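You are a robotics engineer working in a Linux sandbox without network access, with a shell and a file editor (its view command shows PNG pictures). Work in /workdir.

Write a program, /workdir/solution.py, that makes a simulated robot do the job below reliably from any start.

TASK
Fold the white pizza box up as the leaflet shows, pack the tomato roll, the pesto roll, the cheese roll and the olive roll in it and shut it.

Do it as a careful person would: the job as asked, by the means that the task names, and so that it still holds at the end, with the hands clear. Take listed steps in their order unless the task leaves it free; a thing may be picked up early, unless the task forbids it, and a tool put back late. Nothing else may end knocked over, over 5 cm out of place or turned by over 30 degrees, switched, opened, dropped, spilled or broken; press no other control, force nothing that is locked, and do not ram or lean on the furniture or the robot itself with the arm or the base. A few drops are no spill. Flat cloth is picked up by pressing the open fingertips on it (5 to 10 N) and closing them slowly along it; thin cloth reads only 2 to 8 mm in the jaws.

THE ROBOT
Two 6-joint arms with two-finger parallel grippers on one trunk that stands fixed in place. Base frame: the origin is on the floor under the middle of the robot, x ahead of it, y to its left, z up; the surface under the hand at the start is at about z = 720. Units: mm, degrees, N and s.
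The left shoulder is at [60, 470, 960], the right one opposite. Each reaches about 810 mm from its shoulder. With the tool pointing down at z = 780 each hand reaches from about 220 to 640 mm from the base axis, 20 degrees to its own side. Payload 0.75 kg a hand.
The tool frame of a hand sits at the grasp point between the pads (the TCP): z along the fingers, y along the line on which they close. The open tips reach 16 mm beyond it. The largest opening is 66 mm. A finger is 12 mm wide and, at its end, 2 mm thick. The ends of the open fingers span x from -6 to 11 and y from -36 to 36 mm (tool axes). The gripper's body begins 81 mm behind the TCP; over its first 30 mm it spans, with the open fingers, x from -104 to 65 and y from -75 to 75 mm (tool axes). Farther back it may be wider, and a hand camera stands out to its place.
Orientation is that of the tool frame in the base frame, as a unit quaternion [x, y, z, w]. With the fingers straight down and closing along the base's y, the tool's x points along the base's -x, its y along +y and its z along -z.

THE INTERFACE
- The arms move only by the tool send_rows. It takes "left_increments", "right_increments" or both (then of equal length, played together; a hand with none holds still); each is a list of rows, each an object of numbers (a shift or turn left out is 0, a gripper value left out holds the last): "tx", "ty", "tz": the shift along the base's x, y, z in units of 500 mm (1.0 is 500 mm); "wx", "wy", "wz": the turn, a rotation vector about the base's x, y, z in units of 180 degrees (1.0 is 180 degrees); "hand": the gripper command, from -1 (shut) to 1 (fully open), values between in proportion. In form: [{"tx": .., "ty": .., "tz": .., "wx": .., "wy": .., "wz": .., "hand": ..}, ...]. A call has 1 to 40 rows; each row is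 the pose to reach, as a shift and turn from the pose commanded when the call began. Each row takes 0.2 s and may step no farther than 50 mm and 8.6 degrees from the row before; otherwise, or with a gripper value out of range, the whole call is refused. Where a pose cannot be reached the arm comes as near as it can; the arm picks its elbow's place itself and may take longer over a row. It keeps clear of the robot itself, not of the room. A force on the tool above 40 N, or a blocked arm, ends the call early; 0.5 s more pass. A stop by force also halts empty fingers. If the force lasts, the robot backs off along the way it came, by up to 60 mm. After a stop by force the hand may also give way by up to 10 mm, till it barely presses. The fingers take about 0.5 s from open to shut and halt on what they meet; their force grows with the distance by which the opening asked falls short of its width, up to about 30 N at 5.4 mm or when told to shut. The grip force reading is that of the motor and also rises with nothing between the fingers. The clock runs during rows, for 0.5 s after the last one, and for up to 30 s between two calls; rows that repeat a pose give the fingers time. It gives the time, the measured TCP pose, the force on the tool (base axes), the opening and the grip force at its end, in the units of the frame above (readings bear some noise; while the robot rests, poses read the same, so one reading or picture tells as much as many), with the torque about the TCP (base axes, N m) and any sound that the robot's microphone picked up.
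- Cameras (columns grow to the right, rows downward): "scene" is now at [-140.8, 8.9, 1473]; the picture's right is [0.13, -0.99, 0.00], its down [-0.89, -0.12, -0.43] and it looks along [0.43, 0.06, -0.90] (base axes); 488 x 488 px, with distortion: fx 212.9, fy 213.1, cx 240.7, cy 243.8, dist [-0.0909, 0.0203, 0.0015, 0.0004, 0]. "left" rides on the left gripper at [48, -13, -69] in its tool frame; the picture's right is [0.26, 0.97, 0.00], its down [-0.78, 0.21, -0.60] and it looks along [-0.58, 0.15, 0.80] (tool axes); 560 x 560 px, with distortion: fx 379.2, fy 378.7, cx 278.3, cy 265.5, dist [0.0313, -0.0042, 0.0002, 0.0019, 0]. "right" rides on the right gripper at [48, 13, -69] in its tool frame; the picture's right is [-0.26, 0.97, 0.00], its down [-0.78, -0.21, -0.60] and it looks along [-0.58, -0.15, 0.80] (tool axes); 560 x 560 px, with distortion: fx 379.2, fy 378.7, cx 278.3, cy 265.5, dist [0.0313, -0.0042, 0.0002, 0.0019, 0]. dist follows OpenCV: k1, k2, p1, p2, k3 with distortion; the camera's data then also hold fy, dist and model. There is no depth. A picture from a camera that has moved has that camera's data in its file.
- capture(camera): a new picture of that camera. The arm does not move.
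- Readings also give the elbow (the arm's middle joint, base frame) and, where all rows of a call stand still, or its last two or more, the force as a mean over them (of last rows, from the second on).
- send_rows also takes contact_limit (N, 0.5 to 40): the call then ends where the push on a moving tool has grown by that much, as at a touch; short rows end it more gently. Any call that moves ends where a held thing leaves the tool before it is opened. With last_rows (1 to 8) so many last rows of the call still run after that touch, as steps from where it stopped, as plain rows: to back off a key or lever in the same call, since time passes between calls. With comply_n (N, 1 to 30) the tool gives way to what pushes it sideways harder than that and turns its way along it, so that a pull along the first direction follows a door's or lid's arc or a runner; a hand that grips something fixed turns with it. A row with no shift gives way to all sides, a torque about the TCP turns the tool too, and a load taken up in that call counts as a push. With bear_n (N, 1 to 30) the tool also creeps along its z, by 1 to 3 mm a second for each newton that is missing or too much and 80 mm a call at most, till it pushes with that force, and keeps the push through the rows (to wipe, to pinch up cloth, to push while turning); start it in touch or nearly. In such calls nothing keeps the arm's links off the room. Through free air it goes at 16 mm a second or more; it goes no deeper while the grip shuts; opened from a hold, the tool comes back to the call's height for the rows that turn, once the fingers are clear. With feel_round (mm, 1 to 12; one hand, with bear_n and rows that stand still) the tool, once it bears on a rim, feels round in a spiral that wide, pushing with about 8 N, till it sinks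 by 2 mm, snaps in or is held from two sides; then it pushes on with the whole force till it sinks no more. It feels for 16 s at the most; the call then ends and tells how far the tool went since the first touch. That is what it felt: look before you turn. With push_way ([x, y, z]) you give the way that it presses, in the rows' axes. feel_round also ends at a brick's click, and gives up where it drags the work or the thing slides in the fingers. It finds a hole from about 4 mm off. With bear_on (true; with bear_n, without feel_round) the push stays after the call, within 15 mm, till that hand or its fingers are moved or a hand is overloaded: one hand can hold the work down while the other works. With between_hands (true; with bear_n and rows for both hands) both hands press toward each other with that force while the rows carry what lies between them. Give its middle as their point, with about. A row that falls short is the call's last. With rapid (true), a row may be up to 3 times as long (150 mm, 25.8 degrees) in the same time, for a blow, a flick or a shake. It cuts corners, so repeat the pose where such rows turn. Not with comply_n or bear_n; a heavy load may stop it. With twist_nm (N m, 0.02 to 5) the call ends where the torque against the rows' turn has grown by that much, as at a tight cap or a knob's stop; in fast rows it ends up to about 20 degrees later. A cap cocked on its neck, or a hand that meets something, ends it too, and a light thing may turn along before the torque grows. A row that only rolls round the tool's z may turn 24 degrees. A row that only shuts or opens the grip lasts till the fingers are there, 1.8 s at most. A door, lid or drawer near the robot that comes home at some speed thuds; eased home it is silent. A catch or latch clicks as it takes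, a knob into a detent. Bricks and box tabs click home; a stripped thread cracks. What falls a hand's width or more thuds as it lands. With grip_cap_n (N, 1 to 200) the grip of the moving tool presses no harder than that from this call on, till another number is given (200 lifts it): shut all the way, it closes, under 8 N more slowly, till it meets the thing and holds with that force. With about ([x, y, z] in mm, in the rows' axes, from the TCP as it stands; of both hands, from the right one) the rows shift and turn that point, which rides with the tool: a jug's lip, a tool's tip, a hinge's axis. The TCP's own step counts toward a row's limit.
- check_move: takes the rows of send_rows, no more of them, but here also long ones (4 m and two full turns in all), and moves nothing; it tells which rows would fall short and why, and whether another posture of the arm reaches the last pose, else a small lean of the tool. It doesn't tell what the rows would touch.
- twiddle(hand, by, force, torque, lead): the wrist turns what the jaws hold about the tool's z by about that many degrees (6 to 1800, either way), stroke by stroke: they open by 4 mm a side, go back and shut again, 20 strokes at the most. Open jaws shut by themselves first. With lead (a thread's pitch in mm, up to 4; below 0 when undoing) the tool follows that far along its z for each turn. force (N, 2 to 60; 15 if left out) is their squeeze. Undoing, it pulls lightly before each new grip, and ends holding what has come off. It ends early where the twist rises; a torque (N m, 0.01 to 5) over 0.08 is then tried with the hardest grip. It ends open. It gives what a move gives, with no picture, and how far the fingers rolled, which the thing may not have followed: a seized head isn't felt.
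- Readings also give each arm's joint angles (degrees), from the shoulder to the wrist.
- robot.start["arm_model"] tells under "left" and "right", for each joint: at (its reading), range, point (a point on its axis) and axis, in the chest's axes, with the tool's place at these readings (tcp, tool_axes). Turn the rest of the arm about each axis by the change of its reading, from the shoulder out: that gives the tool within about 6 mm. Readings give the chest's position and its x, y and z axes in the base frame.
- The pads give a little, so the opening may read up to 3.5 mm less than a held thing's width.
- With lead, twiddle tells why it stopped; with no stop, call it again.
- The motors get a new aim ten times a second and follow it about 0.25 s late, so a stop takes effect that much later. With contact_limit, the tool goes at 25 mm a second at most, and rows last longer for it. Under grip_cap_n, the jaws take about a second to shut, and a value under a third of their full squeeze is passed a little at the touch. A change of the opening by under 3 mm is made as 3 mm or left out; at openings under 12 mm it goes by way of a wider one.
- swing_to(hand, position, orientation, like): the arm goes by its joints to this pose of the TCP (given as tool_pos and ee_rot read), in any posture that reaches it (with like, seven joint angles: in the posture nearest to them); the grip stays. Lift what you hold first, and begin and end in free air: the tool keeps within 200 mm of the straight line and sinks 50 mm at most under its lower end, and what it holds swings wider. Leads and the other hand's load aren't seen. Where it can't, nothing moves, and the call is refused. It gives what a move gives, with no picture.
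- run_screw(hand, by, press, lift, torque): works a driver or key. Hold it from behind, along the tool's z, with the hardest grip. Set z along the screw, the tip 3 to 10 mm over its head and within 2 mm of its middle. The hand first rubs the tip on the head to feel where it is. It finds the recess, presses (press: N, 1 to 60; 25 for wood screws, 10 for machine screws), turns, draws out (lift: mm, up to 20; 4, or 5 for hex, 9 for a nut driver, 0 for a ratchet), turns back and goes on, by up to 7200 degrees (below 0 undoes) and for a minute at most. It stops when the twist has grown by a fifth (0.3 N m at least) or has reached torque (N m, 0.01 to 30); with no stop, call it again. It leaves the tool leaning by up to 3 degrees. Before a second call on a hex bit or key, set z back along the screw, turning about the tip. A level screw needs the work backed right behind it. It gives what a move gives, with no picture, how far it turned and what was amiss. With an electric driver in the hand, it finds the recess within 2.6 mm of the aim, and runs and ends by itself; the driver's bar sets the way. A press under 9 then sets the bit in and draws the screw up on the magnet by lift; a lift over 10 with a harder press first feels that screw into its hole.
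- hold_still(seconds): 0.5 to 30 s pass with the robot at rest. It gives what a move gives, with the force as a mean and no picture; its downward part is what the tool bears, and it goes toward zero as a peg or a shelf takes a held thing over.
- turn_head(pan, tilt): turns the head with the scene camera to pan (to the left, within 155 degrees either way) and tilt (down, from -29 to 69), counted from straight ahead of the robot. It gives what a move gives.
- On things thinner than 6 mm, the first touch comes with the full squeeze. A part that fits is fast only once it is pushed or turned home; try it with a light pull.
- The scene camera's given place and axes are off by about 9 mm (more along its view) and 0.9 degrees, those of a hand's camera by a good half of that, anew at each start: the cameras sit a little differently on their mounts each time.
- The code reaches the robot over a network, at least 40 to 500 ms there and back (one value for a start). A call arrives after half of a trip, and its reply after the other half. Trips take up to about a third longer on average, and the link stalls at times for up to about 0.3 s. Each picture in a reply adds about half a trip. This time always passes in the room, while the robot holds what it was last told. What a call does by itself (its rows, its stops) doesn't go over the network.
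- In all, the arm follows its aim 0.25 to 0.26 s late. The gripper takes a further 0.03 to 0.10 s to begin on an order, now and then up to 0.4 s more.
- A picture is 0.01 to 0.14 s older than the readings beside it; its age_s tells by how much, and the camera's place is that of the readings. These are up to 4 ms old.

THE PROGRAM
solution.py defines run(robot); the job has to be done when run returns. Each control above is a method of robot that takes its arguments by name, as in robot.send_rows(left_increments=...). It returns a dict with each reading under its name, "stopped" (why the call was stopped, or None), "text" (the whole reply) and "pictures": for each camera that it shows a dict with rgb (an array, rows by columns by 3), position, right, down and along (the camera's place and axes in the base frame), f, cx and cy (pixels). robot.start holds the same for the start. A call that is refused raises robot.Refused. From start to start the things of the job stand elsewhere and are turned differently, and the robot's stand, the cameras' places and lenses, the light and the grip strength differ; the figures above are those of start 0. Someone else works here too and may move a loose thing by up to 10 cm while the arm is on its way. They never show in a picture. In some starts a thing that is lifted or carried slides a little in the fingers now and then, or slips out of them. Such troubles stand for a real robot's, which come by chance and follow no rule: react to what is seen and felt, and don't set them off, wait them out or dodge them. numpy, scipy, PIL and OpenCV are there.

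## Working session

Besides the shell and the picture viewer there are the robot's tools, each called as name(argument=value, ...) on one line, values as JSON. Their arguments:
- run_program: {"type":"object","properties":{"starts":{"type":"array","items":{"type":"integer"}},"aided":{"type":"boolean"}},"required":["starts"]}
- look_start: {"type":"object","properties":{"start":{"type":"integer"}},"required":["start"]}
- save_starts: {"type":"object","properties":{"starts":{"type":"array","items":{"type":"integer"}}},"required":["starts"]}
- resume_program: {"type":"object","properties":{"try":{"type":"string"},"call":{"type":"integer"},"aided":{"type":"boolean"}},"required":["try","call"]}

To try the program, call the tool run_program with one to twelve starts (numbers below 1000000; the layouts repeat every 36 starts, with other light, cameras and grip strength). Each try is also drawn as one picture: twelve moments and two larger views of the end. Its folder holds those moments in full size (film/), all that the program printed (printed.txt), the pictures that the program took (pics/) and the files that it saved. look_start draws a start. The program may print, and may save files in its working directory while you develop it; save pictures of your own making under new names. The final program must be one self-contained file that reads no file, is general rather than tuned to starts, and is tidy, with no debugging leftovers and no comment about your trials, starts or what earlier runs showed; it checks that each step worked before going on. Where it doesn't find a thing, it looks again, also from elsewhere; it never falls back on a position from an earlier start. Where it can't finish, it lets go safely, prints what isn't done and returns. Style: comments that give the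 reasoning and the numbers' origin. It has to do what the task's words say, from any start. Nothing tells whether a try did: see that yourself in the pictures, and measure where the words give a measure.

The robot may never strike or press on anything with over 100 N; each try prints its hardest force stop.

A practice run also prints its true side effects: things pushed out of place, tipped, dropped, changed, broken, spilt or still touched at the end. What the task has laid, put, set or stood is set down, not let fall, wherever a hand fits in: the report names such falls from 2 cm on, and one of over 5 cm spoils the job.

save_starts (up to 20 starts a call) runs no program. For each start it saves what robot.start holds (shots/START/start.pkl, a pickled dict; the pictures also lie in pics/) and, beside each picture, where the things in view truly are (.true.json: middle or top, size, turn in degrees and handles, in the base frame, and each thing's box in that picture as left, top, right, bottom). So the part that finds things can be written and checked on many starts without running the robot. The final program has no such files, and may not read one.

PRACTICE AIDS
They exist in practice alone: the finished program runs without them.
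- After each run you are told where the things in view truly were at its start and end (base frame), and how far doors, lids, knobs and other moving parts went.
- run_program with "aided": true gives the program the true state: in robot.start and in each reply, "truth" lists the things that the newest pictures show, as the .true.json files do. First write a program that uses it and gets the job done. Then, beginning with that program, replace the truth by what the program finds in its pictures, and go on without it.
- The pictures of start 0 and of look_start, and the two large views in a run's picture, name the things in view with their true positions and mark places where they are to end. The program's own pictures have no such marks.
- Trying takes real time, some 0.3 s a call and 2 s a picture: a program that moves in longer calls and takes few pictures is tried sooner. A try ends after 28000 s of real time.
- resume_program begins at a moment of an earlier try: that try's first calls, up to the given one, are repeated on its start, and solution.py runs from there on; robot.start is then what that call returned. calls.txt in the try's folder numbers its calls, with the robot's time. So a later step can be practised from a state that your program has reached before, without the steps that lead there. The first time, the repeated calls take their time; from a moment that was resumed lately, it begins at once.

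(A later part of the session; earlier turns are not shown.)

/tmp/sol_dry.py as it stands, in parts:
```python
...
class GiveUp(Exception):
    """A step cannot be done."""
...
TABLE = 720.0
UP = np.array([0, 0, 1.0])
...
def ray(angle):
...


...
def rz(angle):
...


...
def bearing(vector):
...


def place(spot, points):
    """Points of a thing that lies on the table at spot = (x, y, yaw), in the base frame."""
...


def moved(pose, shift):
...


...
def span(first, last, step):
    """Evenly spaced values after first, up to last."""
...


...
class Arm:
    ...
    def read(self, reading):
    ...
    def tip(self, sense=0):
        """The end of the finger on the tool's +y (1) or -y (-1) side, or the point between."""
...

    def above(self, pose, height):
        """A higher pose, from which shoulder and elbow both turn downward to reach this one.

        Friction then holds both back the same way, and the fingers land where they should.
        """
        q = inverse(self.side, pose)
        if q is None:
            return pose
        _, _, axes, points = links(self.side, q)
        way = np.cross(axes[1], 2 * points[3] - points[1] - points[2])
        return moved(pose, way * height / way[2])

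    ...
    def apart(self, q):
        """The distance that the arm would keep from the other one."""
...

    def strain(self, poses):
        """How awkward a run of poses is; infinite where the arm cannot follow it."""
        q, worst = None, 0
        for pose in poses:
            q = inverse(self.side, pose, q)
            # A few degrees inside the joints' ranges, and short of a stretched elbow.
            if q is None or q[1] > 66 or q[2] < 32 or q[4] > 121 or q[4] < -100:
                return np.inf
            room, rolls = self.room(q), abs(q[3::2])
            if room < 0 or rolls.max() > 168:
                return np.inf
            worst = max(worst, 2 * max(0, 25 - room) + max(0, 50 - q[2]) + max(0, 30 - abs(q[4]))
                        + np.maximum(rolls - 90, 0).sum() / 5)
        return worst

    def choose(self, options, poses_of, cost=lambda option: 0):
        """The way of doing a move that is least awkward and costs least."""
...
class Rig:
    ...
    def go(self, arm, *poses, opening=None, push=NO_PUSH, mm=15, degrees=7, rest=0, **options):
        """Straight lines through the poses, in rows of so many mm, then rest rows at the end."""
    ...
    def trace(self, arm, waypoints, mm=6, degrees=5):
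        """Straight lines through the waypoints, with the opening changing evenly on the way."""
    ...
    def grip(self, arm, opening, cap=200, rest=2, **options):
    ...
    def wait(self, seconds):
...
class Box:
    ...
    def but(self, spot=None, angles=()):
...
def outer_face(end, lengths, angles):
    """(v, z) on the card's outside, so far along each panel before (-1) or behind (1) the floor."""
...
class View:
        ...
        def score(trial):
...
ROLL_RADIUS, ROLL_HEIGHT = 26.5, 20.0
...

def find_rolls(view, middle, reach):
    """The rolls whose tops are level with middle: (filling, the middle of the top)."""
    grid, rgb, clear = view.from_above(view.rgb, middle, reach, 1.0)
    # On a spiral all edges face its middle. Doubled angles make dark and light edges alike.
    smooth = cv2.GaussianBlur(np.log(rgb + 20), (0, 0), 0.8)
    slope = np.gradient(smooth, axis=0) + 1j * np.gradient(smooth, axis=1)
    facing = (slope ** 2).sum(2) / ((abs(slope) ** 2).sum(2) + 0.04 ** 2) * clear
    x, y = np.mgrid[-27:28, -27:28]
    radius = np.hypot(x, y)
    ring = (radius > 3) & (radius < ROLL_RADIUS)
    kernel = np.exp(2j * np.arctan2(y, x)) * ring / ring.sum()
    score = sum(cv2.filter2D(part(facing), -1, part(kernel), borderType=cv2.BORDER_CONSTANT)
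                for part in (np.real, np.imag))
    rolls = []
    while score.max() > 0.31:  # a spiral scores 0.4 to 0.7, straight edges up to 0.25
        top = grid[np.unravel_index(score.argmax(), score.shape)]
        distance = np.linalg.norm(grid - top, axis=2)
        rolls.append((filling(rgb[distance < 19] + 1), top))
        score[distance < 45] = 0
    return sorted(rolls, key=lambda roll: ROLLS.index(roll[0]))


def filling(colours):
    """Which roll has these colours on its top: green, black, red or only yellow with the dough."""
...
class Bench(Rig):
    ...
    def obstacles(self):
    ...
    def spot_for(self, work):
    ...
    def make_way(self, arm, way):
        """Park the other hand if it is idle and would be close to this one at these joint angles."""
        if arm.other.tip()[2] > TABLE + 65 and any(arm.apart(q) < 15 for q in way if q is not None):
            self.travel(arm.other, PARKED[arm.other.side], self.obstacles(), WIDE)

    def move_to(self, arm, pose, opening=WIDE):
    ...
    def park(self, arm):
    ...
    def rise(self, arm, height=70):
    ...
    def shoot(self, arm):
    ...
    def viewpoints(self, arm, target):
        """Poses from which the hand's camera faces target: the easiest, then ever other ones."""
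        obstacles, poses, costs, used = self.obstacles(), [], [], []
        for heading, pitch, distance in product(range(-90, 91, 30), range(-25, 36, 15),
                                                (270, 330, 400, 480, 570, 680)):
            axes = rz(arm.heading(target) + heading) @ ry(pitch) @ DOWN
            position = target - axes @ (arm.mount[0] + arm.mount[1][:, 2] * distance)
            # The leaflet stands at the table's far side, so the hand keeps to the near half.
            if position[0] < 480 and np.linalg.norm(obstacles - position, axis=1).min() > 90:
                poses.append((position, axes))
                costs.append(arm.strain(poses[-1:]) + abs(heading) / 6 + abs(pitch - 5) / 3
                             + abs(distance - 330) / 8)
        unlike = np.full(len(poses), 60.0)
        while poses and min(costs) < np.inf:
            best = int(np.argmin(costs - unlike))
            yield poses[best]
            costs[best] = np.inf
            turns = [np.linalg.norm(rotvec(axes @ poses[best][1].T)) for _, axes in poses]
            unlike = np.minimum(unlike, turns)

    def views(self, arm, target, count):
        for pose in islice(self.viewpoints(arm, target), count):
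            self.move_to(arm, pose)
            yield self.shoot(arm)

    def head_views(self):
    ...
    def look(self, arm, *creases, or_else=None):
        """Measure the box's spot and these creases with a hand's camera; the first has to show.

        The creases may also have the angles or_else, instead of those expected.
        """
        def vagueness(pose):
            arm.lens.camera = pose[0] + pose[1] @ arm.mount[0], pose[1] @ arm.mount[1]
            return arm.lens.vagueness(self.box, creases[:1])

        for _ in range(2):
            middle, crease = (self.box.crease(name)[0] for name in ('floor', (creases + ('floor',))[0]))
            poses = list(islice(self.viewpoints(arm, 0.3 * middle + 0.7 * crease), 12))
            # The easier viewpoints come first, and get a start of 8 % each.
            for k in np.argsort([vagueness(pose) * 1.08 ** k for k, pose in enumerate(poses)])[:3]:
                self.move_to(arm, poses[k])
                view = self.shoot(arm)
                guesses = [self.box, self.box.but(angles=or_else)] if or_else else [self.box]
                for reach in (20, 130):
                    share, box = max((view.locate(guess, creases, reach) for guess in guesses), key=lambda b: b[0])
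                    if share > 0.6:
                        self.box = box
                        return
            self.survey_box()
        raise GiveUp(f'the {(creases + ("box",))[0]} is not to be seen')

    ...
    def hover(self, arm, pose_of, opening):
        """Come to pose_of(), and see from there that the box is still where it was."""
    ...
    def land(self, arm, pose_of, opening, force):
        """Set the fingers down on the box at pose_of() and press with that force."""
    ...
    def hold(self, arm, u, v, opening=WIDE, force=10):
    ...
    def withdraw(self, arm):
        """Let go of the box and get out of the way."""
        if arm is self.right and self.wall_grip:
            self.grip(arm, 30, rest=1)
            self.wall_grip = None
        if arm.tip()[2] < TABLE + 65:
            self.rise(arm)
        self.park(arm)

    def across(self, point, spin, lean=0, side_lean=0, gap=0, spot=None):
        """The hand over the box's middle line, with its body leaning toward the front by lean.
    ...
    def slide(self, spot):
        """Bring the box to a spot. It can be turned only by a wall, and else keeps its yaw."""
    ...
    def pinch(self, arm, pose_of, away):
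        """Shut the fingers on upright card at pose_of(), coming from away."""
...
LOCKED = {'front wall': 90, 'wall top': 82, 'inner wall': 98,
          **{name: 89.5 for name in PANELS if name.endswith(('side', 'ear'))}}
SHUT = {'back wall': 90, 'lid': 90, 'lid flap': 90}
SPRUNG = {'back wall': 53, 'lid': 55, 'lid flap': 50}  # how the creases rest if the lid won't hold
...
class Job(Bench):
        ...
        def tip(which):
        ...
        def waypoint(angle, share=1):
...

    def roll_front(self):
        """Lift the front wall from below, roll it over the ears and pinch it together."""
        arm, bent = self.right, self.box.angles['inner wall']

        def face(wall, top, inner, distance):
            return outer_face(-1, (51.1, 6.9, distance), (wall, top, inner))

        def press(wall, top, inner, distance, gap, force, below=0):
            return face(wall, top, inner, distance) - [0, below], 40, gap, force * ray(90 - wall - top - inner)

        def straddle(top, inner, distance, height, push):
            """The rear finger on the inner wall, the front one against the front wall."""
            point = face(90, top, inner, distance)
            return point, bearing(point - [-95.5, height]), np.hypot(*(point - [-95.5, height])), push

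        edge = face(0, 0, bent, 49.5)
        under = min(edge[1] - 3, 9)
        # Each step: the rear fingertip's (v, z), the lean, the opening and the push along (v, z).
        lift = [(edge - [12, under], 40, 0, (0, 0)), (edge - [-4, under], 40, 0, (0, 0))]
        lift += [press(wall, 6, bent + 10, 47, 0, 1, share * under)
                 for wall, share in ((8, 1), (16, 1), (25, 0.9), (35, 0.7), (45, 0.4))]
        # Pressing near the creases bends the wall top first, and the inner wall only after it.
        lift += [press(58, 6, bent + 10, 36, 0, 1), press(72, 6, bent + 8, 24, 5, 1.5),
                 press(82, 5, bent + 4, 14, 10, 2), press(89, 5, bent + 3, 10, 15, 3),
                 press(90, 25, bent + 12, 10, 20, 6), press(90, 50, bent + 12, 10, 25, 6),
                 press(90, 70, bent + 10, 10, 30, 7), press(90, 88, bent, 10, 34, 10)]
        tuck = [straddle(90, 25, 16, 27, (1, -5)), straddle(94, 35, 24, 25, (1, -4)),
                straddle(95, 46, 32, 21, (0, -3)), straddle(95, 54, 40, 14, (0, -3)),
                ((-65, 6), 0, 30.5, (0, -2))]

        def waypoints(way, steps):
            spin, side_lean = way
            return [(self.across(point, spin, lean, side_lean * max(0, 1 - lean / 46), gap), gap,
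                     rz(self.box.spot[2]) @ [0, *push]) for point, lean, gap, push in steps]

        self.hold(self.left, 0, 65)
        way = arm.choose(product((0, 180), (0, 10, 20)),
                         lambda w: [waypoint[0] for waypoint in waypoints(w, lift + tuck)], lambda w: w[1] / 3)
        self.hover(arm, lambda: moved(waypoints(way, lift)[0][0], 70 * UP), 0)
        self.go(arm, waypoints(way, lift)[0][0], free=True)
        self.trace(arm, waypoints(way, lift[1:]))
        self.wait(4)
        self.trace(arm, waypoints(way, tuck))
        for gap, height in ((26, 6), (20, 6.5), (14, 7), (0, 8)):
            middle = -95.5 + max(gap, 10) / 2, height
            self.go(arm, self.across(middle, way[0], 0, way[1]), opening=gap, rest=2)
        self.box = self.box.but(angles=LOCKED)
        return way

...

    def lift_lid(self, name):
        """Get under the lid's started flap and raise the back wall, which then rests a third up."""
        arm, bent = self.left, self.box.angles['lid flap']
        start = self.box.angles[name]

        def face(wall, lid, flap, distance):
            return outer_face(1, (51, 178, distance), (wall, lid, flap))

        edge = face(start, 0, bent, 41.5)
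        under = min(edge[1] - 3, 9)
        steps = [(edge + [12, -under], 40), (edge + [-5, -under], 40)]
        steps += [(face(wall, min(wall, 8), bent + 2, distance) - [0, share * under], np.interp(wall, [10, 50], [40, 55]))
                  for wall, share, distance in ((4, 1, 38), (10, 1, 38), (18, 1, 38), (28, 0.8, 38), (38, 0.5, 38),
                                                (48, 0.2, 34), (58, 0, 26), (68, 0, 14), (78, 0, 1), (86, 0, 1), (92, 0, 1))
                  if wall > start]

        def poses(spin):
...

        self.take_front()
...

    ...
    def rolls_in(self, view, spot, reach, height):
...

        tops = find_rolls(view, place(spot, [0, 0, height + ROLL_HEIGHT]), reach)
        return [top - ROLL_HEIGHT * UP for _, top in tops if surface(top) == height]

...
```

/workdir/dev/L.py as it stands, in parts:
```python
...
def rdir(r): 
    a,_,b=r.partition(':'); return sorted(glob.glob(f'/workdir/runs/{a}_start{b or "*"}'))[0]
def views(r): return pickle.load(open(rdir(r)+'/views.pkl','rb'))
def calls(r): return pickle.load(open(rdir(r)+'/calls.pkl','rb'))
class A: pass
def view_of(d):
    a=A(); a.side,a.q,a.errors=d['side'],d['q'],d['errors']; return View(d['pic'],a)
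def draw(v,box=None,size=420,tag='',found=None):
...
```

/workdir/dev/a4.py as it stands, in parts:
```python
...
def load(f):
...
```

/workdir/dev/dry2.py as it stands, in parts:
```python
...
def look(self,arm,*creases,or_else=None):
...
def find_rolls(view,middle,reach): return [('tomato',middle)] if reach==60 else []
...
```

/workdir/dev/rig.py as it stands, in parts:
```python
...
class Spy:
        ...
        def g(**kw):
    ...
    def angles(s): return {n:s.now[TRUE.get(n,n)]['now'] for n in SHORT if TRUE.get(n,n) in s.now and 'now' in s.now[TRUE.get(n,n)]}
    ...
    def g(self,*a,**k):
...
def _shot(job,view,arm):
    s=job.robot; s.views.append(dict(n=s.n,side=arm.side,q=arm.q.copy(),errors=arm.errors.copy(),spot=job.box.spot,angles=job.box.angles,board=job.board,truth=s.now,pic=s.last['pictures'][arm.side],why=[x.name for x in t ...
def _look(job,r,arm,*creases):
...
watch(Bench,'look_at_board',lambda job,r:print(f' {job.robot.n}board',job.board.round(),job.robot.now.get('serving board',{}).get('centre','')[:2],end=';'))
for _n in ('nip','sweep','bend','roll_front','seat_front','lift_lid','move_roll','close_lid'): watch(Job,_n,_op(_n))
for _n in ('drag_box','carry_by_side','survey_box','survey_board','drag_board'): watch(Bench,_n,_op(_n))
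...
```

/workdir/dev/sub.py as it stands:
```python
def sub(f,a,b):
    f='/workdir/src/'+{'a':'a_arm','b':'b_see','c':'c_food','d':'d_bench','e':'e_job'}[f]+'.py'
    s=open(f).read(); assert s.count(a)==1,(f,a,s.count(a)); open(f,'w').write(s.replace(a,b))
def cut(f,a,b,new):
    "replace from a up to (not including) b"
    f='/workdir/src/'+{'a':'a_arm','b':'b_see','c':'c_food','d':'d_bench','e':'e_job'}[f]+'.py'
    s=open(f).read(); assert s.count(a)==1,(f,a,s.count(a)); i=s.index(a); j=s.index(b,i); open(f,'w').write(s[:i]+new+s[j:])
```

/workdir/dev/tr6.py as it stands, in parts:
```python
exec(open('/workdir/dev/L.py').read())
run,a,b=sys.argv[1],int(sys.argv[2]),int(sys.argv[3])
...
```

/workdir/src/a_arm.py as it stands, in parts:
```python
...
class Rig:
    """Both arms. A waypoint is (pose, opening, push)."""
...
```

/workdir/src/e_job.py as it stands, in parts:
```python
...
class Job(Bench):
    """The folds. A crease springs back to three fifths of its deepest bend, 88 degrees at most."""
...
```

```bash
cd /workdir && A=('front wall' 'wall top' 'inner wall' 'left side' 'right side' 'left front ear' 'right front ear'); for p in 45:328 26:313 48:299 65:352 70:333; do s=${p%:*}; n=${p#*:}; echo "-- $s"; python3 dev/tr6.py 084:$s $((n+7)) $((n+18)) "${A[@]}" | sed -E 's/^([0-9]+ [a-z_]+) \[[^]]*\] \[[^]]*\] g[0-9]+/\1/' ; done; python3 - <<'E'
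import json,glob
for f in glob.glob('/workdir/shots/9/pics/*scene.true.json'):
    for t in json.load(open(f))['things']:
        if 'box' in t['name']: print(json.dumps(t)[:330])
E
```

```text
-- 45
335 travel [   6. -207.   74.] [3. 1. 4.] g0 [420.0, 75.0] 1.0 IW19 WT0 FS86 NS86 FW-0 FFE87 
337 roll_front [   4. -211.    5.] [-8. -5.  8.] g0 [420.0, 75.0] 1.0 IW19 WT0 FW-0 FS86 NS86 FFE87 
338 trace [  4. -92.  38.] [ 7.  7. 11.] g36 [420.0, 75.0] 1.0 WT66 FW84 IW45 FFE89 NFE89 FS86 NS86 
339 wait [  3. -92.  38.] [ 3.  4. 11.] g36 [420.0, 75.0] 1.0 WT68 FW84 IW45 FFE89 NFE89 FS87 NS87 
340 trace [  5. -83.  35.] [11. 10. -0.] g32 [421.0, 75.0] 1.0 WT69 FW89 IW50 FFE91 NFE90 FS87 NS87 
341 trace [  3. -84.  31.] [12. 12.  1.] g32 [421.0, 75.0] 1.0 WT70 FW87 IW61 FFE89 NFE90 FS87 NS88 
342 trace [  5. -82.   7.] [-13. -18.   6.] g29 [421.0, 75.0] 1.0 IW86 FW88 WT71 FFE89 NFE90 FS88 NS88 
343 roll_front [  5. -86.   4.] [18. 25. -9.] g26 [421.0, 76.0] 1.0 IW94 FW89 WT69 FFE90 NFE90 NS88 FS88 
344 roll_front [  4. -86.   4.] [ 16.  24. -11.] g20 [421.0, 75.0] 1.0 IW98 FW89 WT69 FFE90 NFE90 NS88 FS88 
345 roll_front [  4. -90.   5.] [17. 25. -9.] g15 [421.0, 75.0] 1.0 FW90 IW106 WT69 FFE90 NFE90 NS88 FS88 
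346 roll_front [  3. -92.   5.] [16. 26. -3.] g8 [421.0, 75.0] 1.0 FW90 IW110 WT70 FFE90 NFE90 NS88 FS88 
-- 26
320 travel [   2. -209.   73.] [ 1. -0.  5.] g0 [422.0, 74.0] 0.0 IW18 WT0 FS88 NS84 FW0 FFE88 NFE88 
322 roll_front [   2. -211.    9.] [-8. -4. 14.] g0 [422.0, 74.0] 0.0 IW18 WT0 FW0 FS88 NS84 FFE88 
323 trace [  1. -88.  43.] [ 6.  6. 14.] g35 [422.0, 75.0] 0.0 WT67 FW90 IW40 FFE93 NFE94 FS88 NS86 
324 wait [  0. -91.  37.] [ 2.  4. 12.] g35 [422.0, 75.0] 0.0 WT90 FW87 IW39 FFE89 NFE89 FS89 NS89 
325 trace [  1. -79.  29.] [11. 13.  0.] g32 [422.0, 75.0] 0.0 WT97 IW38 FW90 FFE92 NFE92 FS90 NS90 
326 trace [  0. -80.   6.] [-13. -18.   8.] g30 [422.0, 75.0] 0.0 IW58 FW90 WT98 FFE91 NFE92 FS90 NS90 
327 roll_front [  0. -80.   6.] [14. 23. -5.] g27 [422.0, 75.0] 0.0 IW61 FW90 WT97 FFE90 NFE90 FS90 NS90 
328 roll_front [  1. -84.   6.] [ 2.  6. -7.] g22 [422.0, 75.0] 0.0 IW81 FW89 WT84 FFE90 NFE90 FS90 NS89 
329 roll_front [  1. -87.   6.] [14. 19. -8.] g15 [422.0, 75.0] 0.0 FW89 IW100 WT72 FFE90 NFE90 FS90 NS89 
330 roll_front [  1. -90.   6.] [18. 25. -8.] g8 [422.0, 75.0] 0.0 FW90 IW109 WT71 FFE90 NFE90 FS90 NS88 
331 grip [  1. -90.   6.] [ 16.  23. -10.] g8 [422.0, 75.0] 0.0 FW90 IW109 WT71 FFE90 NFE90 FS90 NS88 
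-- 48
306 travel [   4. -208.   73.] [4. 1. 5.] g0 [417.0, 73.0] 0.0 IW16 WT0 FS86 NS84 FW0 FFE88 
308 roll_front [   2. -212.    2.] [-10.  -7.   9.] g0 [417.0, 73.0] 0.0 IW16 WT0 FW0 FS86 NS84 FFE88 
309 trace [  2. -86.  51.] [-8. -6. 14.] g29 [417.0, 73.0] 0.0 WT39 IW39 FW90 FFE91 NFE92 FS86 NS84 
310 trace [  2. -91.  41.] [ 4.  6. 11.] g35 [417.0, 73.0] 0.0 WT67 FW83 IW39 FFE89 NFE89 FS86 NS86 
311 wait [  2. -92.  40.] [ 5.  7. 12.] g35 [417.0, 73.0] 0.0 WT68 FW83 IW39 FFE89 NFE89 FS86 NS86 
312 trace [  3. -81.  33.] [10. 10.  3.] g30 [417.0, 74.0] 0.0 WT84 FW90 IW42 FFE92 NFE93 FS89 NS89 
313 trace [  5. -80.   9.] [-13. -22.  10.] g30 [417.0, 74.0] 0.0 IW56 FW90 WT98 FFE92 NFE92 FS90 NS90 
314 roll_front [  5. -83.   8.] [-6. -8.  2.] g26 [417.0, 74.0] 0.0 IW68 FW89 WT92 FFE90 NFE90 FS90 NS89 
315 roll_front [  5. -83.   8.] [ -8. -14.   9.] g26 [417.0, 74.0] 0.0 IW66 FW89 WT94 FFE90 NFE90 FS90 NS90 
316 roll_front [  5. -84.   8.] [18. 24. -5.] g22 [417.0, 74.0] 0.0 IW77 FW89 WT86 FFE90 NFE90 FS90 NS89 
317 roll_front [  5. -87.   9.] [-1. -3. -5.] g16 [417.0, 74.0] 0.0 IW96 FW89 WT75 FFE90 NFE90 FS90 NS88 
-- 65
359 travel [  -1. -214.   74.] [-13.  -7.   6.] g0 [417.0, 78.0] 0.0 IW18 WT0 NS84 FS86 FW-0 FFE88 NFE88 
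361 roll_front [   0. -214.    4.] [-10.  -7.   8.] g0 [417.0, 78.0] 0.0 IW18 WT0 FW-0 NS84 FS86 FFE88 NFE88 
362 trace [ -0. -88.  51.] [-9. -8. 14.] g30 [417.0, 78.0] 0.0 WT44 IW40 FW91 FFE97 NFE95 NS83 FS85 
363 trace [ -0. -90.  45.] [ 6.  9. 14.] g36 [417.0, 78.0] 0.0 WT54 FW90 IW42 FFE93 NFE96 NS84 FS85 
364 wait [ -0. -93.  40.] [ 4.  6. 11.] g36 [417.0, 78.0] 0.0 WT75 FW86 IW42 FFE89 NFE89 NS87 FS87 
365 trace [  4. -81.  13.] [-14. -22.  10.] g30 [417.0, 78.0] 0.0 IW55 FW90 WT98 FFE92 NFE92 NS90 FS90 
366 roll_front [  4. -84.  11.] [13. 19.  0.] g24 [418.0, 79.0] 0.0 IW65 FW89 WT95 FFE90 NFE90 NS90 FS90 
367 roll_front [  4. -83.  11.] [ 7.  8. 10.] g24 [418.0, 79.0] 0.0 IW66 FW89 WT95 FFE90 NFE90 NS90 FS90 
368 roll_front [  4. -85.  11.] [14. 19. -5.] g22 [418.0, 79.0] 0.0 IW77 FW89 WT87 FFE90 NFE90 NS89 FS90 
369 roll_front [  3. -89.  11.] [-2. -3. -6.] g16 [417.0, 78.0] 0.0 IW96 FW89 WT74 FFE90 NFE90 NS89 FS90 
370 roll_front [  3. -92.  11.] [14. 21. -3.] g8 [417.0, 78.0] 0.0 FW90 IW109 WT71 FFE90 NFE90 NS88 FS90 
-- 70
340 travel [  -3. -215.   76.] [4. 2. 4.] g0 [427.0, 82.0] 0.0 IW18 WT0 FS86 NS84 FW0 NFE87 FFE88 
342 roll_front [   6. -210.   11.] [-11.  -9.  14.] g0 [427.0, 82.0] 0.0 IW18 WT0 FW0 FS86 NS84 FFE88 NFE87 
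343 trace [  2. -89.  42.] [ 8.  8. 11.] g36 [427.0, 82.0] 0.0 WT75 FW88 IW43 FFE91 NFE91 FS87 NS87 
344 wait [  2. -91.  37.] [ 8.  9. 11.] g36 [427.0, 82.0] 0.0 WT89 FW87 IW43 FFE89 NFE89 FS89 NS89 
345 trace [  3. -80.  26.] [-5. -8. -0.] g30 [427.0, 83.0] 0.0 IW47 WT97 FW89 FFE90 NFE90 FS90 NS90 
346 trace [  2. -79.   7.] [-16. -25.  11.] g29 [427.0, 83.0] 0.0 IW59 FW89 WT97 FFE90 NFE90 FS90 NS90 
347 roll_front [  2. -80.   7.] [17. 26. -5.] g27 [427.0, 83.0] 0.0 IW61 FW89 WT97 FFE90 NFE90 FS90 NS90 
348 roll_front [  3. -82.   7.] [11. 19. -8.] g22 [427.0, 83.0] 0.0 IW80 FW89 WT85 FFE90 NFE90 FS90 NS90 
349 roll_front [  3. -86.   7.] [ 5.  9. -7.] g15 [427.0, 83.0] 0.0 FW89 IW101 WT72 FFE90 NFE90 FS90 NS90 
350 roll_front [  4. -89.   7.] [ 19.  29. -10.] g8 [428.0, 83.0] 0.0 FW90 IW108 WT72 FFE90 NFE90 FS90 NS89 
351 grip [  3. -89.   7.] [18. 28. -8.] g8 [428.0, 83.0] 0.0 FW90 IW108 WT73 FFE90 NFE90 FS90 NS89 
{"name": "white pizza box", "centre": [447.0, 220.0, 721.0], "size": [198.0, 188.0, 3.0], "yaw": -1.0, "tilt": 0, "foot_top_z": [720.0, 723.0], "box": [141, 188, 189, 231]}
{"name": "white pizza box inside", "top": [447.0, 221.0, 723.0], "size": [171.0, 151.0], "yaw": -1.0}
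{"name": "white pizza box left front ear", "centre": [321.0, 101.0, 721.0], "handles": [[331.0, 79.0, 721.0]], "moves": "turns", "axis": [-1.0, 0.01, 0.0], "pivot": [321.0, 131.0, 721.0], "now": -0.0, "shut_open": [90.0, 0.0], "box": [188, 226, 203, 237]}
{"name": "white pizza box wall top", "centre": [445.0, 71.0, 721.0], "moves": "turns", "axis": [-1.0, 0.01, 0.0], "pivot": [445.0, 74.0, 721.0], "now": -0.0, "shut_open": [90.0, 0.0], "box": [201, 187, 204, 225]}
{"name": "white pizza box front wall", "centre": [445.0, 100.0, 721.0], "moves": "turns", "axis": [-1.0, 0.01, 0.0], "pivot": [446.0, 125.0, 721.0], "now": -0.0, "shut_open": [90.0, 0.0], "box": [188, 186, 203, 227]}
{"name": "white pizza box inner wall", "centre": [445.0, 43.0, 721.0], "handles": [[444.0, 25.0, 721.0]], "moves": "turns", "axis": [-1.0, 0.01, 0.0], "pivot": [445.0, 68.0, 721.0], "now": -0.0, "shut_open": [90.0, 0.0], "box": [201, 187, 216, 225]}
{"name": "white pizza box left side", "centre": [323.0, 221.0, 721.0], "moves": "turns", "axis": [0.01, 1.0, 0.0], "pivot": [348.0, 221.0, 721.0], "now": 0.0, "shut_open": [90.0, 0.0], "box": [140, 227, 188, 243]}
{"name": "white pizza box right front ear", "centre": [570.0, 98.0, 721.0], "handles": [[565.0, 75.0, 721.0]], "moves": "turns", "axis": [-1.0, 0.01, 0.0], "pivot": [571.0, 127.0, 721.0], "now": -0.0, "shut_open": [90.0, 0.0], "box": [187, 179, 202, 188]}
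{"name": "white pizza box right side", "centre": [572.0, 218.0, 721.0], "moves": "turns", "axis": [-0.01, -1.0, 0.0], "pivot": [546.0, 218.0, 721.0], "now": 0.0, "shut_open": [90.0, 0.0], "box": [146, 179, 188, 192]}
{"name": "white pizza box left back ear", "centre": [324.0, 341.0, 721.0], "handles": [[335.0, 362.0, 721.0]], "moves": "turns", "axis": [1.0, -0.01, 0.0], "pivot": [323.0, 312.0, 721.0], "now": 0.0, "shut_open": [90.0, 0.0], "box": [126, 232, 142, 243]}
```

```bash
cd /workdir && cat > /tmp/e1.py <<'E'
exec(open('/workdir/dev/sub.py').read())
# rolls
sub('c','''def find_rolls(view, middle, reach):
    """The rolls whose tops are level with middle: (filling, the middle of the top)."""''','''def find_rolls(view, middle, reach, least=0.31):
    """The rolls whose tops are level with middle: (filling, the middle of the top).

    A spiral scores 0.4 to 0.7, less if it is partly hidden. Corners score up to 0.27, and
    round things such as folds of cloth up to 0.36.
    """''')
sub('c','''    while score.max() > 0.31:  # a spiral scores 0.4 to 0.7, straight edges up to 0.25
''','''    while score.max() > least:
''')
sub('c','''        rolls.append((filling(rgb[distance < 19] + 1), top))
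''','''        colours = rgb[distance < 19] + 1
        if np.percentile(colours[:, 0] / colours[:, 2], 80) > 1.1:  # dough has more red than blue
            rolls.append((filling(colours), top))
''')
sub('e','''        tops = find_rolls(view, place(spot, [0, 0, height + ROLL_HEIGHT]), reach)''',
'''        tops = find_rolls(view, place(spot, [0, 0, height + ROLL_HEIGHT]), reach, 0.31 if height else 0.4)''')
# viewpoints
sub('d','''                costs.append(arm.strain(poses[-1:]) + abs(heading) / 6 + abs(pitch - 5) / 3
                             + abs(distance - 330) / 8)''','''                costs.append(arm.strain(poses[-1:], margin) + abs(heading) / 6 + abs(pitch - 5) / 3
                             + abs(distance - 330) / 8)''')
sub('d','''        obstacles, poses, costs, used = self.obstacles(), [], [], []
''','''        obstacles, poses, costs = self.obstacles(), [], []
        margin = 40 if arm.other.at_work() else 0  # the robot itself keeps up to 30 mm between its arms
''')
sub('a','''    def strain(self, poses):
        """How awkward a run of poses is; infinite where the arm cannot follow it."""''','''    def strain(self, poses, margin=0):
        """How awkward a run of poses is; infinite if out of reach, or within margin of the other arm."""''')
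sub('a','''            if room < 0 or rolls.max() > 168:''','''            if room < 0 or rolls.max() > 168 or room < margin and self.apart(q) < margin:''')
sub('a','''    def above(self, pose, height):''','''    def at_work(self):
        return self.tip()[2] < TABLE + 65  # the box's walls are 53 mm high

    def above(self, pose, height):''')
sub('d','''if arm.other.tip()[2] > TABLE + 65 and any(''','''if not arm.other.at_work() and any(''')
sub('d','''        if arm.tip()[2] < TABLE + 65:
''','''        if arm.at_work():
''')
sub('d','''    def views(self, arm, target, count):
        for pose in islice(self.viewpoints(arm, target), count):
            self.move_to(arm, pose)
            yield self.shoot(arm)
''','''    def view_from(self, arm, pose):
        with suppress(GiveUp):  # a picture from as near as the hand gets may do as well
            self.move_to(arm, pose)
        return self.shoot(arm)

    def views(self, arm, target, count):
        return (self.view_from(arm, pose) for pose in islice(self.viewpoints(arm, target), count))
''')
sub('d','''                self.move_to(arm, poses[k])
                view = self.shoot(arm)
''','''                view = self.view_from(arm, poses[k])
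''')
# front wall
cut('e','''    def roll_front(self):''','''    def lift_lid(self''','''    def roll_front(self):
        """Lift the front wall from below, roll it over the ears and pinch it together."""
        arm, start, bent = self.right, self.box.angles['front wall'], self.box.angles['inner wall']

        def face(wall, top, inner, distance):
            return outer_face(-1, (51.1, 6.9, distance), (wall, top, inner))

        def press(wall, top, inner, distance, gap, force, below=0):
            return face(wall, top, inner, distance) - [0, below], 40, gap, force * ray(90 - wall - top - inner)

        def straddle(top, inner, distance, height, push):
            """The rear finger on the inner wall, the front one against the front wall."""
            point = face(90, top, inner, distance)
            return point, bearing(point - [-95.5, height]), np.hypot(*(point - [-95.5, height])), push

        # Each step: the rear fingertip's (v, z), the lean, the opening and the push along (v, z).
        if start < 12:
            edge = face(0, 0, bent, 49.5)
            under = min(edge[1] - 3, 9)
            lift = [(edge - [12, under], 40, 0, (0, 0)), (edge - [-4, under], 40, 0, (0, 0))]
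            lift += [press(wall, 6, bent + 10, 47, 0, 1, share * under)
                     for wall, share in ((8, 1), (16, 1), (25, 0.9), (35, 0.7), (45, 0.4))]
            # Pressing near the creases bends the wall top first, and the inner wall only after it.
            lift += [press(58, 6, bent + 10, 36, 0, 1), press(72, 6, bent + 8, 24, 5, 1.5),
                     press(82, 5, bent + 4, 14, 10, 2), press(89, 5, bent + 3, 10, 15, 3),
                     press(90, 25, bent + 12, 10, 20, 6), press(90, 50, bent + 12, 10, 25, 6)]
        else:  # it has been rolled before and has sprung open
            lift = [(outer_face(-1, [51], [start]) - [22, 4], 40, 0, (0, 0))]
            lift += [(outer_face(-1, [47], [wall]), 40, max(0, wall - 55), (1, 0)) for wall in span(start, 85, 10)]
            lift += [((-97, 62), 40, 30, (0, 0)), ((-80, 62), 40, 30, (0, 0))]
        # The wall top then has to press the ears down. The inner wall passes that on without
        # giving way only over a short lever, which the opening sets more exactly than the arm.
        lift += [straddle(65, 35, 7, 39, (4, -4)), straddle(88, 30, 7, 36, (3, -14))]
        tuck = [straddle(90, 25, 16, 27, (1, -5)), straddle(94, 35, 24, 25, (1, -4)),
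                straddle(95, 46, 32, 21, (0, -3)), straddle(95, 54, 40, 14, (0, -3)),
                ((-65, 6), 0, 30.5, (0, -2))]

        def waypoints(way, steps):
            spin, side_lean = way
            return [(self.across(point, spin, lean, side_lean * max(0, 1 - lean / 46), gap), gap,
                     rz(self.box.spot[2]) @ [0, *push]) for point, lean, gap, push in steps]

        self.hold(self.left, 0, 65)
        way = arm.choose(product((0, 180), (0, 10, 20)),
                         lambda w: [waypoint[0] for waypoint in waypoints(w, lift + tuck)], lambda w: w[1] / 3)
        self.hover(arm, lambda: moved(waypoints(way, lift)[0][0], 70 * UP), 0)
        self.go(arm, waypoints(way, lift)[0][0], free=True)
        self.trace(arm, waypoints(way, lift[1:]))
        self.wait(4)
        self.trace(arm, waypoints(way, tuck))
        for gap, height in ((26, 6), (20, 6.5), (14, 7), (0, 8)):
            middle = -95.5 + max(gap, 10) / 2, height
            self.go(arm, self.across(middle, way[0], 0, way[1]), opening=gap, rest=2)
        self.box = self.box.but(angles=LOCKED)
        return way

    def seat_front(self, way):
        """Work the inner wall's tabs to their slots, from a pinch low on the double wall."""
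        arm = self.right
        for cap in (6, 2.5):
            self.grip(arm, 0, cap, rest=5)
        for cap in (200, 5):
            self.grip(arm, 0, cap, rest=3)
            for lean in (-3, -6, 0):
                self.go(arm, self.across((-90.5, 8), way[0], lean, way[1]), push=-4 * UP, rest=2)
        self.grip(arm, 18, rest=3)
        self.rise(arm)

    def press_front(self):
        arm = self.right
        spin = arm.choose((90, -90), lambda k: [self.across((-87, 55), k)])
        self.land(arm, lambda: self.across((-87, 55), spin), 60, 4)
        for force in (10, 18):
            self.go(arm, self.across((-87, 53), spin), push=-force * UP, rest=2)
        self.rise(arm, 50)

    def front_stands(self, arm):
        self.look(arm, 'front wall', 'inner wall', or_else=UNROLLED)
        if self.box.angles['front wall'] > 80:
            self.box = self.box.but(angles=LOCKED)
        return self.box.angles['front wall'] > 80

    def lock_front(self):
        """The tabs click as they take."""
        self.clicks, way = 0, None
        for _ in range(6):
            with suppress(Astray):
                if self.box.angles['front wall'] < 80:
                    self.slide(self.spot_for('front wall'))
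                    way = self.roll_front()
                else:
                    self.pinch(self.right, lambda: self.across((-90.5, 8), way[0], 0, way[1]), 70 * UP)
                self.seat_front(way)
                if self.clicks or self.front_stands(self.right):
                    self.press_front()
            if self.clicks:
                break
        self.rise(self.left)
        self.park(self.right)
        if not self.front_stands(self.left):
            raise GiveUp('the front wall does not lock')

''')
sub('e','''SHUT = {''','''UNROLLED = {'front wall': 35, 'wall top': 36, 'inner wall': 56}  # how it rests if its tabs won't hold
SHUT = {''')
E
python3 /tmp/e1.py && python3 - <<'E'
import re
s=open('/workdir/dev/rig.py').read()
s=s.replace("pic=s.last['pictures'][arm.side],","pic=dict(s.last['pictures'][arm.side],rgb=cv2.imencode('.jpg',np.ascontiguousarray(s.last['pictures'][arm.side]['rgb'][...,::-1]),[cv2.IMWRITE_JPEG_QUALITY,97,cv2.IMWRITE_JPEG_SAMPLING_FACTOR,cv2.IMWRITE_JPEG_SAMPLING_FACTOR_444])[1]),")
s=s.replace("'seat_front',","'seat_front','press_front',")
open('/workdir/dev/rig.py','w').write(s)
s=open('/workdir/dev/L.py').read()
s=s.replace("def views(r): return pickle.load(open(rdir(r)+'/views.pkl','rb'))","""def views(r):
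    V=pickle.load(open(rdir(r)+'/views.pkl','rb'))
    for d in V:
        if d['pic']['rgb'].ndim<3: d['pic']['rgb']=cv2.imdecode(d['pic']['rgb'],1)[...,::-1]
    return V""")
open('/workdir/dev/L.py','w').write(s)
import cv2; print(cv2.IMWRITE_JPEG_SAMPLING_FACTOR_444)
E
cat src/*.py dev/rig.py > /tmp/sol_dry.py; SOL=/tmp/sol_dry.py python3 dev/dry2.py 9 | tail -3; dev/mk lock_front 084_start45 328
```

```text
1118481
 roll_front(F1) seat_front(F1) press_front(F1)
FAILED 257 GiveUp('the front wall does not lock') ['lock_front:1565'] 
DRY OK 257 calls 523 s
```

resume_program(try="084_start45", call=328, aided=true)

```text
start 45: the program ran to its end; ended at 816 s after 95 calls; force stops 4, the hardest at 46 N; side effects: roll board was pushed out of place; picture: runs/085_start45/film.png
truly, at the start (base frame, mm): white pizza box middle [447.0, 220.0, 721.0], turned -1.0 degrees; tomato roll middle [313.0, -130.0, 742.0], turned 95.0 degrees; white pizza box inside top [447.0, 221.0, 723.0], turned -1.0 degrees; pesto roll middle [321.0, -219.0, 742.0], turned 175.0 degrees; cheese roll middle [409.0, -121.0, 742.0], turned -105.0 degrees; olive roll middle [417.0, -211.0, 742.0], turned -25.0 degrees; serving board middle [365.0, -170.0, 726.0], turned 95.0 degrees; white pizza box left front ear middle [321.0, 101.0, 721.0], turned to -0.0 degrees (shut 90.0, open 0.0); white pizza box left side middle [323.0, 221.0, 721.0], turned to 0.0 degrees (shut 90.0, open 0.0); white pizza box front wall middle [445.0, 100.0, 721.0], turned to -0.0 degrees (shut 90.0, open 0.0); white pizza box wall top middle [445.0, 71.0, 721.0], turned to -0.0 degrees (shut 90.0, open 0.0); white pizza box inner wall middle [445.0, 43.0, 721.0], turned to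 -0.0 degrees (shut 90.0, open 0.0); white pizza box left back ear middle [324.0, 341.0, 721.0], turned to 0.0 degrees (shut 90.0, open 0.0); white pizza box back wall middle [449.0, 339.0, 721.0], turned to -0.0 degrees (shut 90.0, open 0.0); white pizza box right front ear middle [570.0, 98.0, 721.0], turned to -0.0 degrees (shut 90.0, open 0.0); white pizza box right side middle [572.0, 218.0, 721.0], turned to 0.0 degrees (shut 90.0, open 0.0)
truly, at the end (base frame, mm): white pizza box middle [425.0, 81.0, 722.0], turned 4.0 degrees; tomato roll middle [324.0, -216.0, 742.0], turned 94.0 degrees; white pizza box inside top [424.0, 83.0, 723.0], turned 4.0 degrees; pesto roll middle [331.0, -306.0, 742.0], turned 174.0 degrees; cheese roll middle [391.0, -201.0, 742.0], turned -108.0 degrees; olive roll middle [426.0, -299.0, 742.0], turned -26.0 degrees; white pizza box lid flap middle [403.0, 425.0, 722.0], turned to 0.0 degrees (shut 90.0, open 0.0); white pizza box left lid wing middle [295.0, 311.0, 722.0], turned to 0.0 degrees (shut 90.0, open 0.0); white pizza box lid middle [410.0, 315.0, 721.0], turned to 0.0 degrees (shut 90.0, open 0.0); serving board middle [375.0, -258.0, 726.0], turned 94.0 degrees; white pizza box right lid wing middle [524.0, 326.0, 722.0], turned to 0.1 degrees (shut 90.0, open 0.0); white pizza box left back ear middle [333.0, 168.0, 757.0], turned to 87.8 degrees (shut 90.0, open 0.0); white pizza box back wall middle [417.0, 201.0, 721.0], turned to -0.0 degrees (shut 90.0, open 0.0); white pizza box right back ear middle [505.0, 179.0, 758.0], turned to 87.4 degrees (shut 90.0, open 0.0)
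truly, parts that move: white pizza box left front ear turns from 90 (shut) to 0 (open) degrees: -0 at the start, -49.8 to 158.6 on the way, 92.5 at the end; white pizza box left side turns from 90 (shut) to 0 (open) degrees: 0 at the start, 0 to 153.6 on the way, 62.2 at the end; white pizza box front wall turns from 90 (shut) to 0 (open) degrees: -0 at the start, -1.7 to 127.7 on the way, 68 at the end; white pizza box wall top turns from 90 (shut) to 0 (open) degrees: -0 at the start, -0.2 to 24.6 on the way, 9.4 at the end; white pizza box inner wall turns from 90 (shut) to 0 (open) degrees: -0 at the start, -0 to 132.2 on the way, 67.5 at the end; white pizza box left back ear turns from 90 (shut) to 0 (open) degrees: 0 at the start, -50.2 to 157.7 on the way, 87.8 at the end; white pizza box back wall turns from 90 (shut) to 0 (open) degrees: -0 at the start, -0.5 to 1.1 on the way, -0 at the end; white pizza box right front ear turns from 90 (shut) to 0 (open) degrees: -0 at the start, -29.9 to 158.6 on the way, 92.5 at the end
  ! 340 ['roll_front', 'trace'] stopped in row 9 (right hand): the held thing left the tool; []
 roll_front(F37)  ! 357 ['seat_front', 'rise'] stopped in row 4 (right hand): the force on the tool passed  []
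 seat_front(F33) 360lookr [-7 -3  0] FW47/51 IW57/79; carry_by_side(F36) 370lookl [-1  5  0];  ! 380 ['roll_front', 'trace'] stopped in row 18 (right hand): the force on the tool passed []
  ! 383 ['roll_front', 'trace'] stopped in row 5 (right hand): the force on the tool passed  []
 roll_front(F32) seat_front(F33) 402lookr [ 9 19  0] FW27/68 IW36/68; survey_box survey_box
FAILED 423 GiveUp('the box is not to be seen') ['lock_front:1553', 'slide:1160', 'g:1860', 'carry_by_side:1197', 'pinch:1205', 'hover:1087', 'g:1860', 'look:1064'] [425.0, 81.0] y4 FBE87 NBE88
```

```bash
cd /workdir && cat > dev/tw <<'E'
#!/bin/bash
python3 dev/tr6.py $1 $2 $3 'front wall' 'wall top' 'inner wall' 'left side' 'right side' 'left front ear' 'right front ear' | sed -E 's/^([0-9]+ [a-z_]+) \[[^]]*\] \[[^]]*\] g[0-9]+/\1/'
E
chmod +x dev/tw; cp runs/084_start45/ck_328.pkl runs/085_start45/; dev/tw 085:45 335 350; dev/tw 085:45 376 386
```

```text
335 travel [   6. -206.   73.] [3. 2. 5.] g0 [420.0, 75.0] 1.0 IW19 WT0 FS86 NS86 FW-0 FFE87 
337 roll_front [   3. -212.    5.] [-10.  -6.   8.] g0 [420.0, 75.0] 1.0 IW19 WT0 FW-0 FS86 NS86 FFE87 
338 trace [  4. -88.  44.] [-13. -14.  21.] g23 [420.0, 75.0] 1.0 WT25 FW91 IW87 FFE100 NFE101 FS85 NS85 
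339 wait [  4. -88.  44.] [-10. -15.  21.] g22 [420.0, 75.0] 1.0 WT24 FW91 IW89 FFE100 NFE100 FS85 NS86 
340 trace [  5. -81.  27.] [ 6.  6. -0.] g30 [420.0, 75.0] 1.0 IW116 WT21 FW90 FFE91 NFE90 FS86 NS86 
341 trace [  3. -81.   3.] [-13. -19.   7.] g31 [420.0, 75.0] 1.0 FW90 IW125 WT23 FFE90 NFE90 FS86 NS86 
342 roll_front [  3. -82.   2.] [18. 27. -8.] g29 [420.0, 75.0] 1.0 FW90 IW126 WT23 FFE90 NFE90 FS86 NS87 
343 roll_front [  0. -84.   2.] [  8.  15. -11.] g28 [418.0, 73.0] 0.0 FW90 IW127 WT23 FFE90 NFE90 FS86 NS87 
344 roll_front [ -1. -85.   2.] [ 17.  30. -11.] g28 [417.0, 72.0] 0.0 FW90 IW127 WT23 FFE90 NFE90 FS87 NS87 
345 roll_front [ -3. -87.   2.] [ 16.  31. -12.] g28 [416.0, 71.0] 0.0 FW90 IW127 WT23 FFE90 NFE90 FS87 NS87 
346 grip [ -3. -87.   2.] [10. 18. -9.] g28 [416.0, 71.0] 0.0 FW90 IW127 WT23 FFE90 NFE90 FS87 NS87 
347 grip [ -3. -87.   2.] [15. 27. -9.] g29 [416.0, 70.0] 0.0 FW90 IW127 WT23 FFE90 NFE90 FS87 NS87 
348 grip [ -4. -88.   3.] [-6. -4. -9.] g28 [415.0, 69.0] 0.0 FW90 IW128 WT22 FFE90 NFE90 FS87 NS87 
349 seat_front [ -3. -88.   2.] [-15. -22.   7.] g28 [415.0, 69.0] 0.0 FW90 IW128 WT22 FFE90 NFE90 FS87 NS87 
350 seat_front [ -3. -88.   3.] [-18. -24.   8.] g27 [416.0, 70.0] 0.0 FW90 IW128 WT22 FFE90 NFE90 FS87 NS87 
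376 touch_down [ -88. -553.  283.] [13.  1.  5.] g66 [423.0, 76.0] 0.0 NS88 FS86 NFE89 FFE89 FW51 IW79 
377 travel [  -1. -148.  104.] [-11. -10.   4.] g0 [423.0, 76.0] 0.0 IW79 WT10 FW51 NS88 FS86 FFE89 NFE89 
379 roll_front [  -1. -153.   33.] [-10.  -7.   7.] g0 [423.0, 76.0] 0.0 WT10 IW79 FW51 FFE89 NFE89 NS88 FS86 
380 trace [  11. -105.   43.] [-1. -1.  2.] g22 [429.0, 84.0] 3.0 WT10 FW91 IW79 FFE98 NFE102 NS88 FS85 
381 trace [  11. -105.   43.] [-1. -1.  1.] g22 [429.0, 84.0] 3.0 WT10 FW91 IW79 FFE94 NFE96 NS88 FS85 
382 wait [  11. -105.   43.] [-0. -2.  1.] g22 [429.0, 84.0] 3.0 WT10 FW91 IW79 FFE93 NFE95 NS88 FS85 
383 trace [  14. -106.   40.] [ 2.  0. -1.] g31 [431.0, 86.0] 4.0 WT10 FW91 IW79 FFE97 NFE102 NS87 FS85 
384 trace [  15. -106.   41.] [ 4.  4. -1.] g26 [431.0, 86.0] 4.0 WT10 FW90 IW79 FFE90 NFE90 NS87 FS85 
385 roll_front [ 14. -76.  40.] [-10. -20.  23.] g26 [432.0, 86.0] 4.0 WT9 FW128 IW72 FFE153 NFE153 NS36 FS36 
386 roll_front [ 13. -76.  41.] [5. 3. 9.] g21 [431.0, 86.0] 4.0 WT9 FW126 IW69 FFE150 NFE150 NS35 FS35 
```

View /workdir/runs/085_start45/film.png

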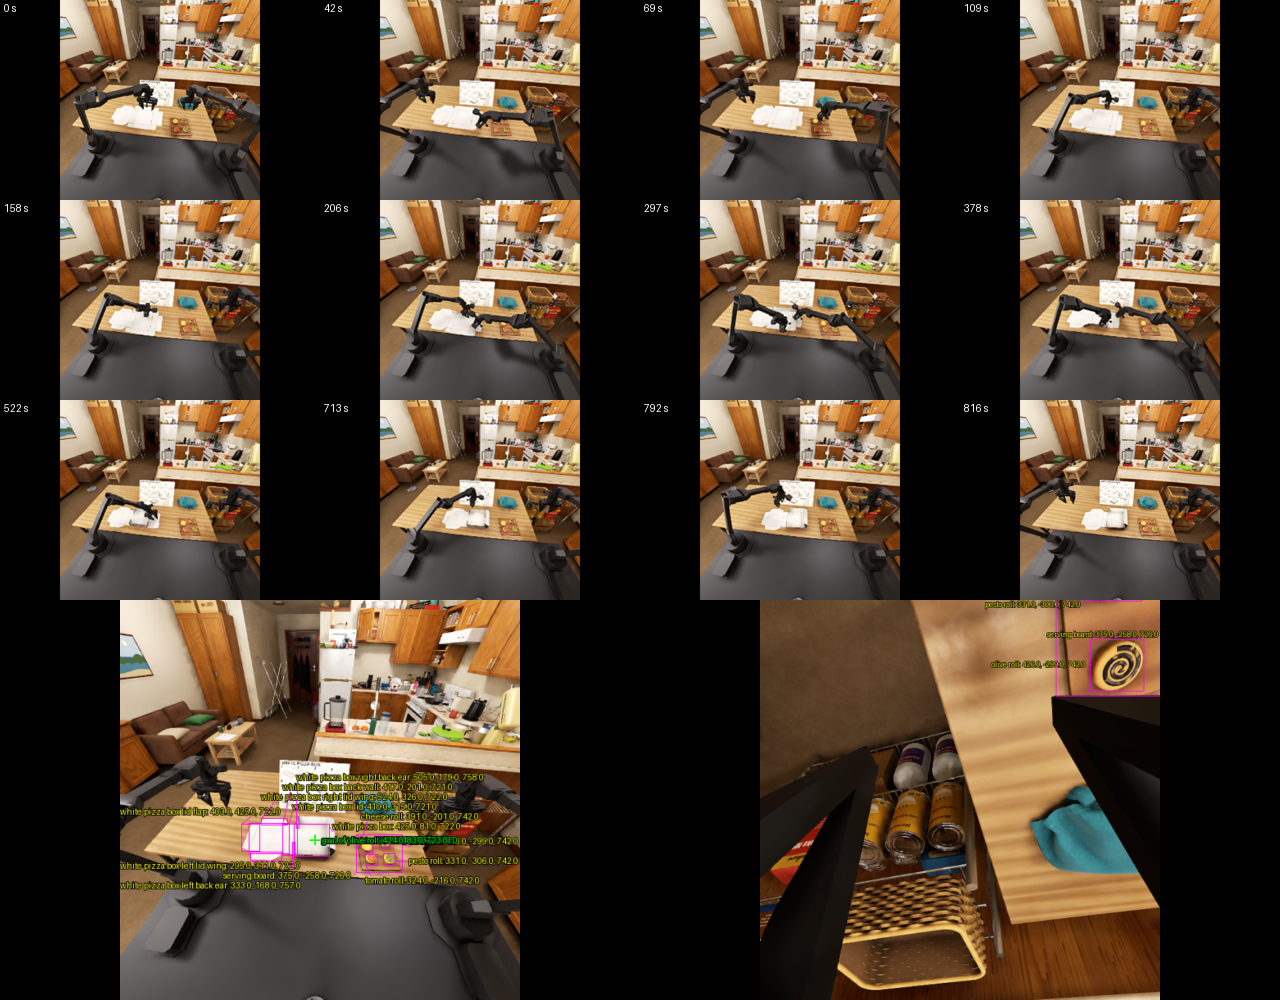

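```bash
cd /workdir && cat > /tmp/e2.py <<'E'
exec(open('/workdir/dev/sub.py').read())
cut('e','''            # Pressing near the creases bends''','''        else:  # it has been rolled''','''            lift += [press(58, 6, bent + 10, 36, 0, 1), press(72, 6, bent + 8, 22, 5, 1.5),
                     press(82, 5, bent + 4, 11, 10, 2), press(89, 5, bent + 3, 7, 15, 4),
                     press(90, 25, bent + 8, 7, 20, 10), press(90, 50, bent + 4, 7, 25, 12)]
''')
cut('e','''        # The wall top then has to press the ears down.''','''        tuck = [''','''        # A hard press near the creases bends the wall top first, and the inner wall only after it.
        lift += [press(90, 70, 15, 8, 30, 14), press(90, 88, 8, 9, 34, 16)]
''')
E
python3 /tmp/e2.py; cat > dev/xr.py <<'E'
OFF=np.array([0,0,0.]); STOP=True
def _tr(job,arm,waypoints,mm=6,degrees=5):
    for k,w in enumerate(waypoints):
        if len(waypoints)>10 and k<8:
            if k==7: Rig.trace(job,arm,waypoints[:8],mm,degrees)
            continue
        Rig.trace(job,arm,[w],mm,degrees); rep(job)
def rep(job):
    A=job.robot.angles(); a=job.right; p=max((((a.tip(k)-place(job.box.spot,[0,0,0]))@rz(job.box.spot[2])) for k in (1,-1)),key=lambda p:p[1])
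    print(f"({p[1]:.0f},{p[2]:.0f})",'/'.join(f'{A.get(n,np.nan):.0f}' for n in('front wall','wall top','inner wall','near side')),end=' ')
Job.trace=_tr
_ac=Job.across
Job.across=lambda s,*a,**k:moved(_ac(s,*a,**k),OFF)
def _lf(job):
    job.clicks=0; way=job.roll_front(); rep(job); job.seat_front(way); rep(job)
_lf.__name__='lock_front'
if STOP: Job.lock_front=_lf
E
X=xr dev/mk lock_front 084_start45 328
```

```text
(no output)
```

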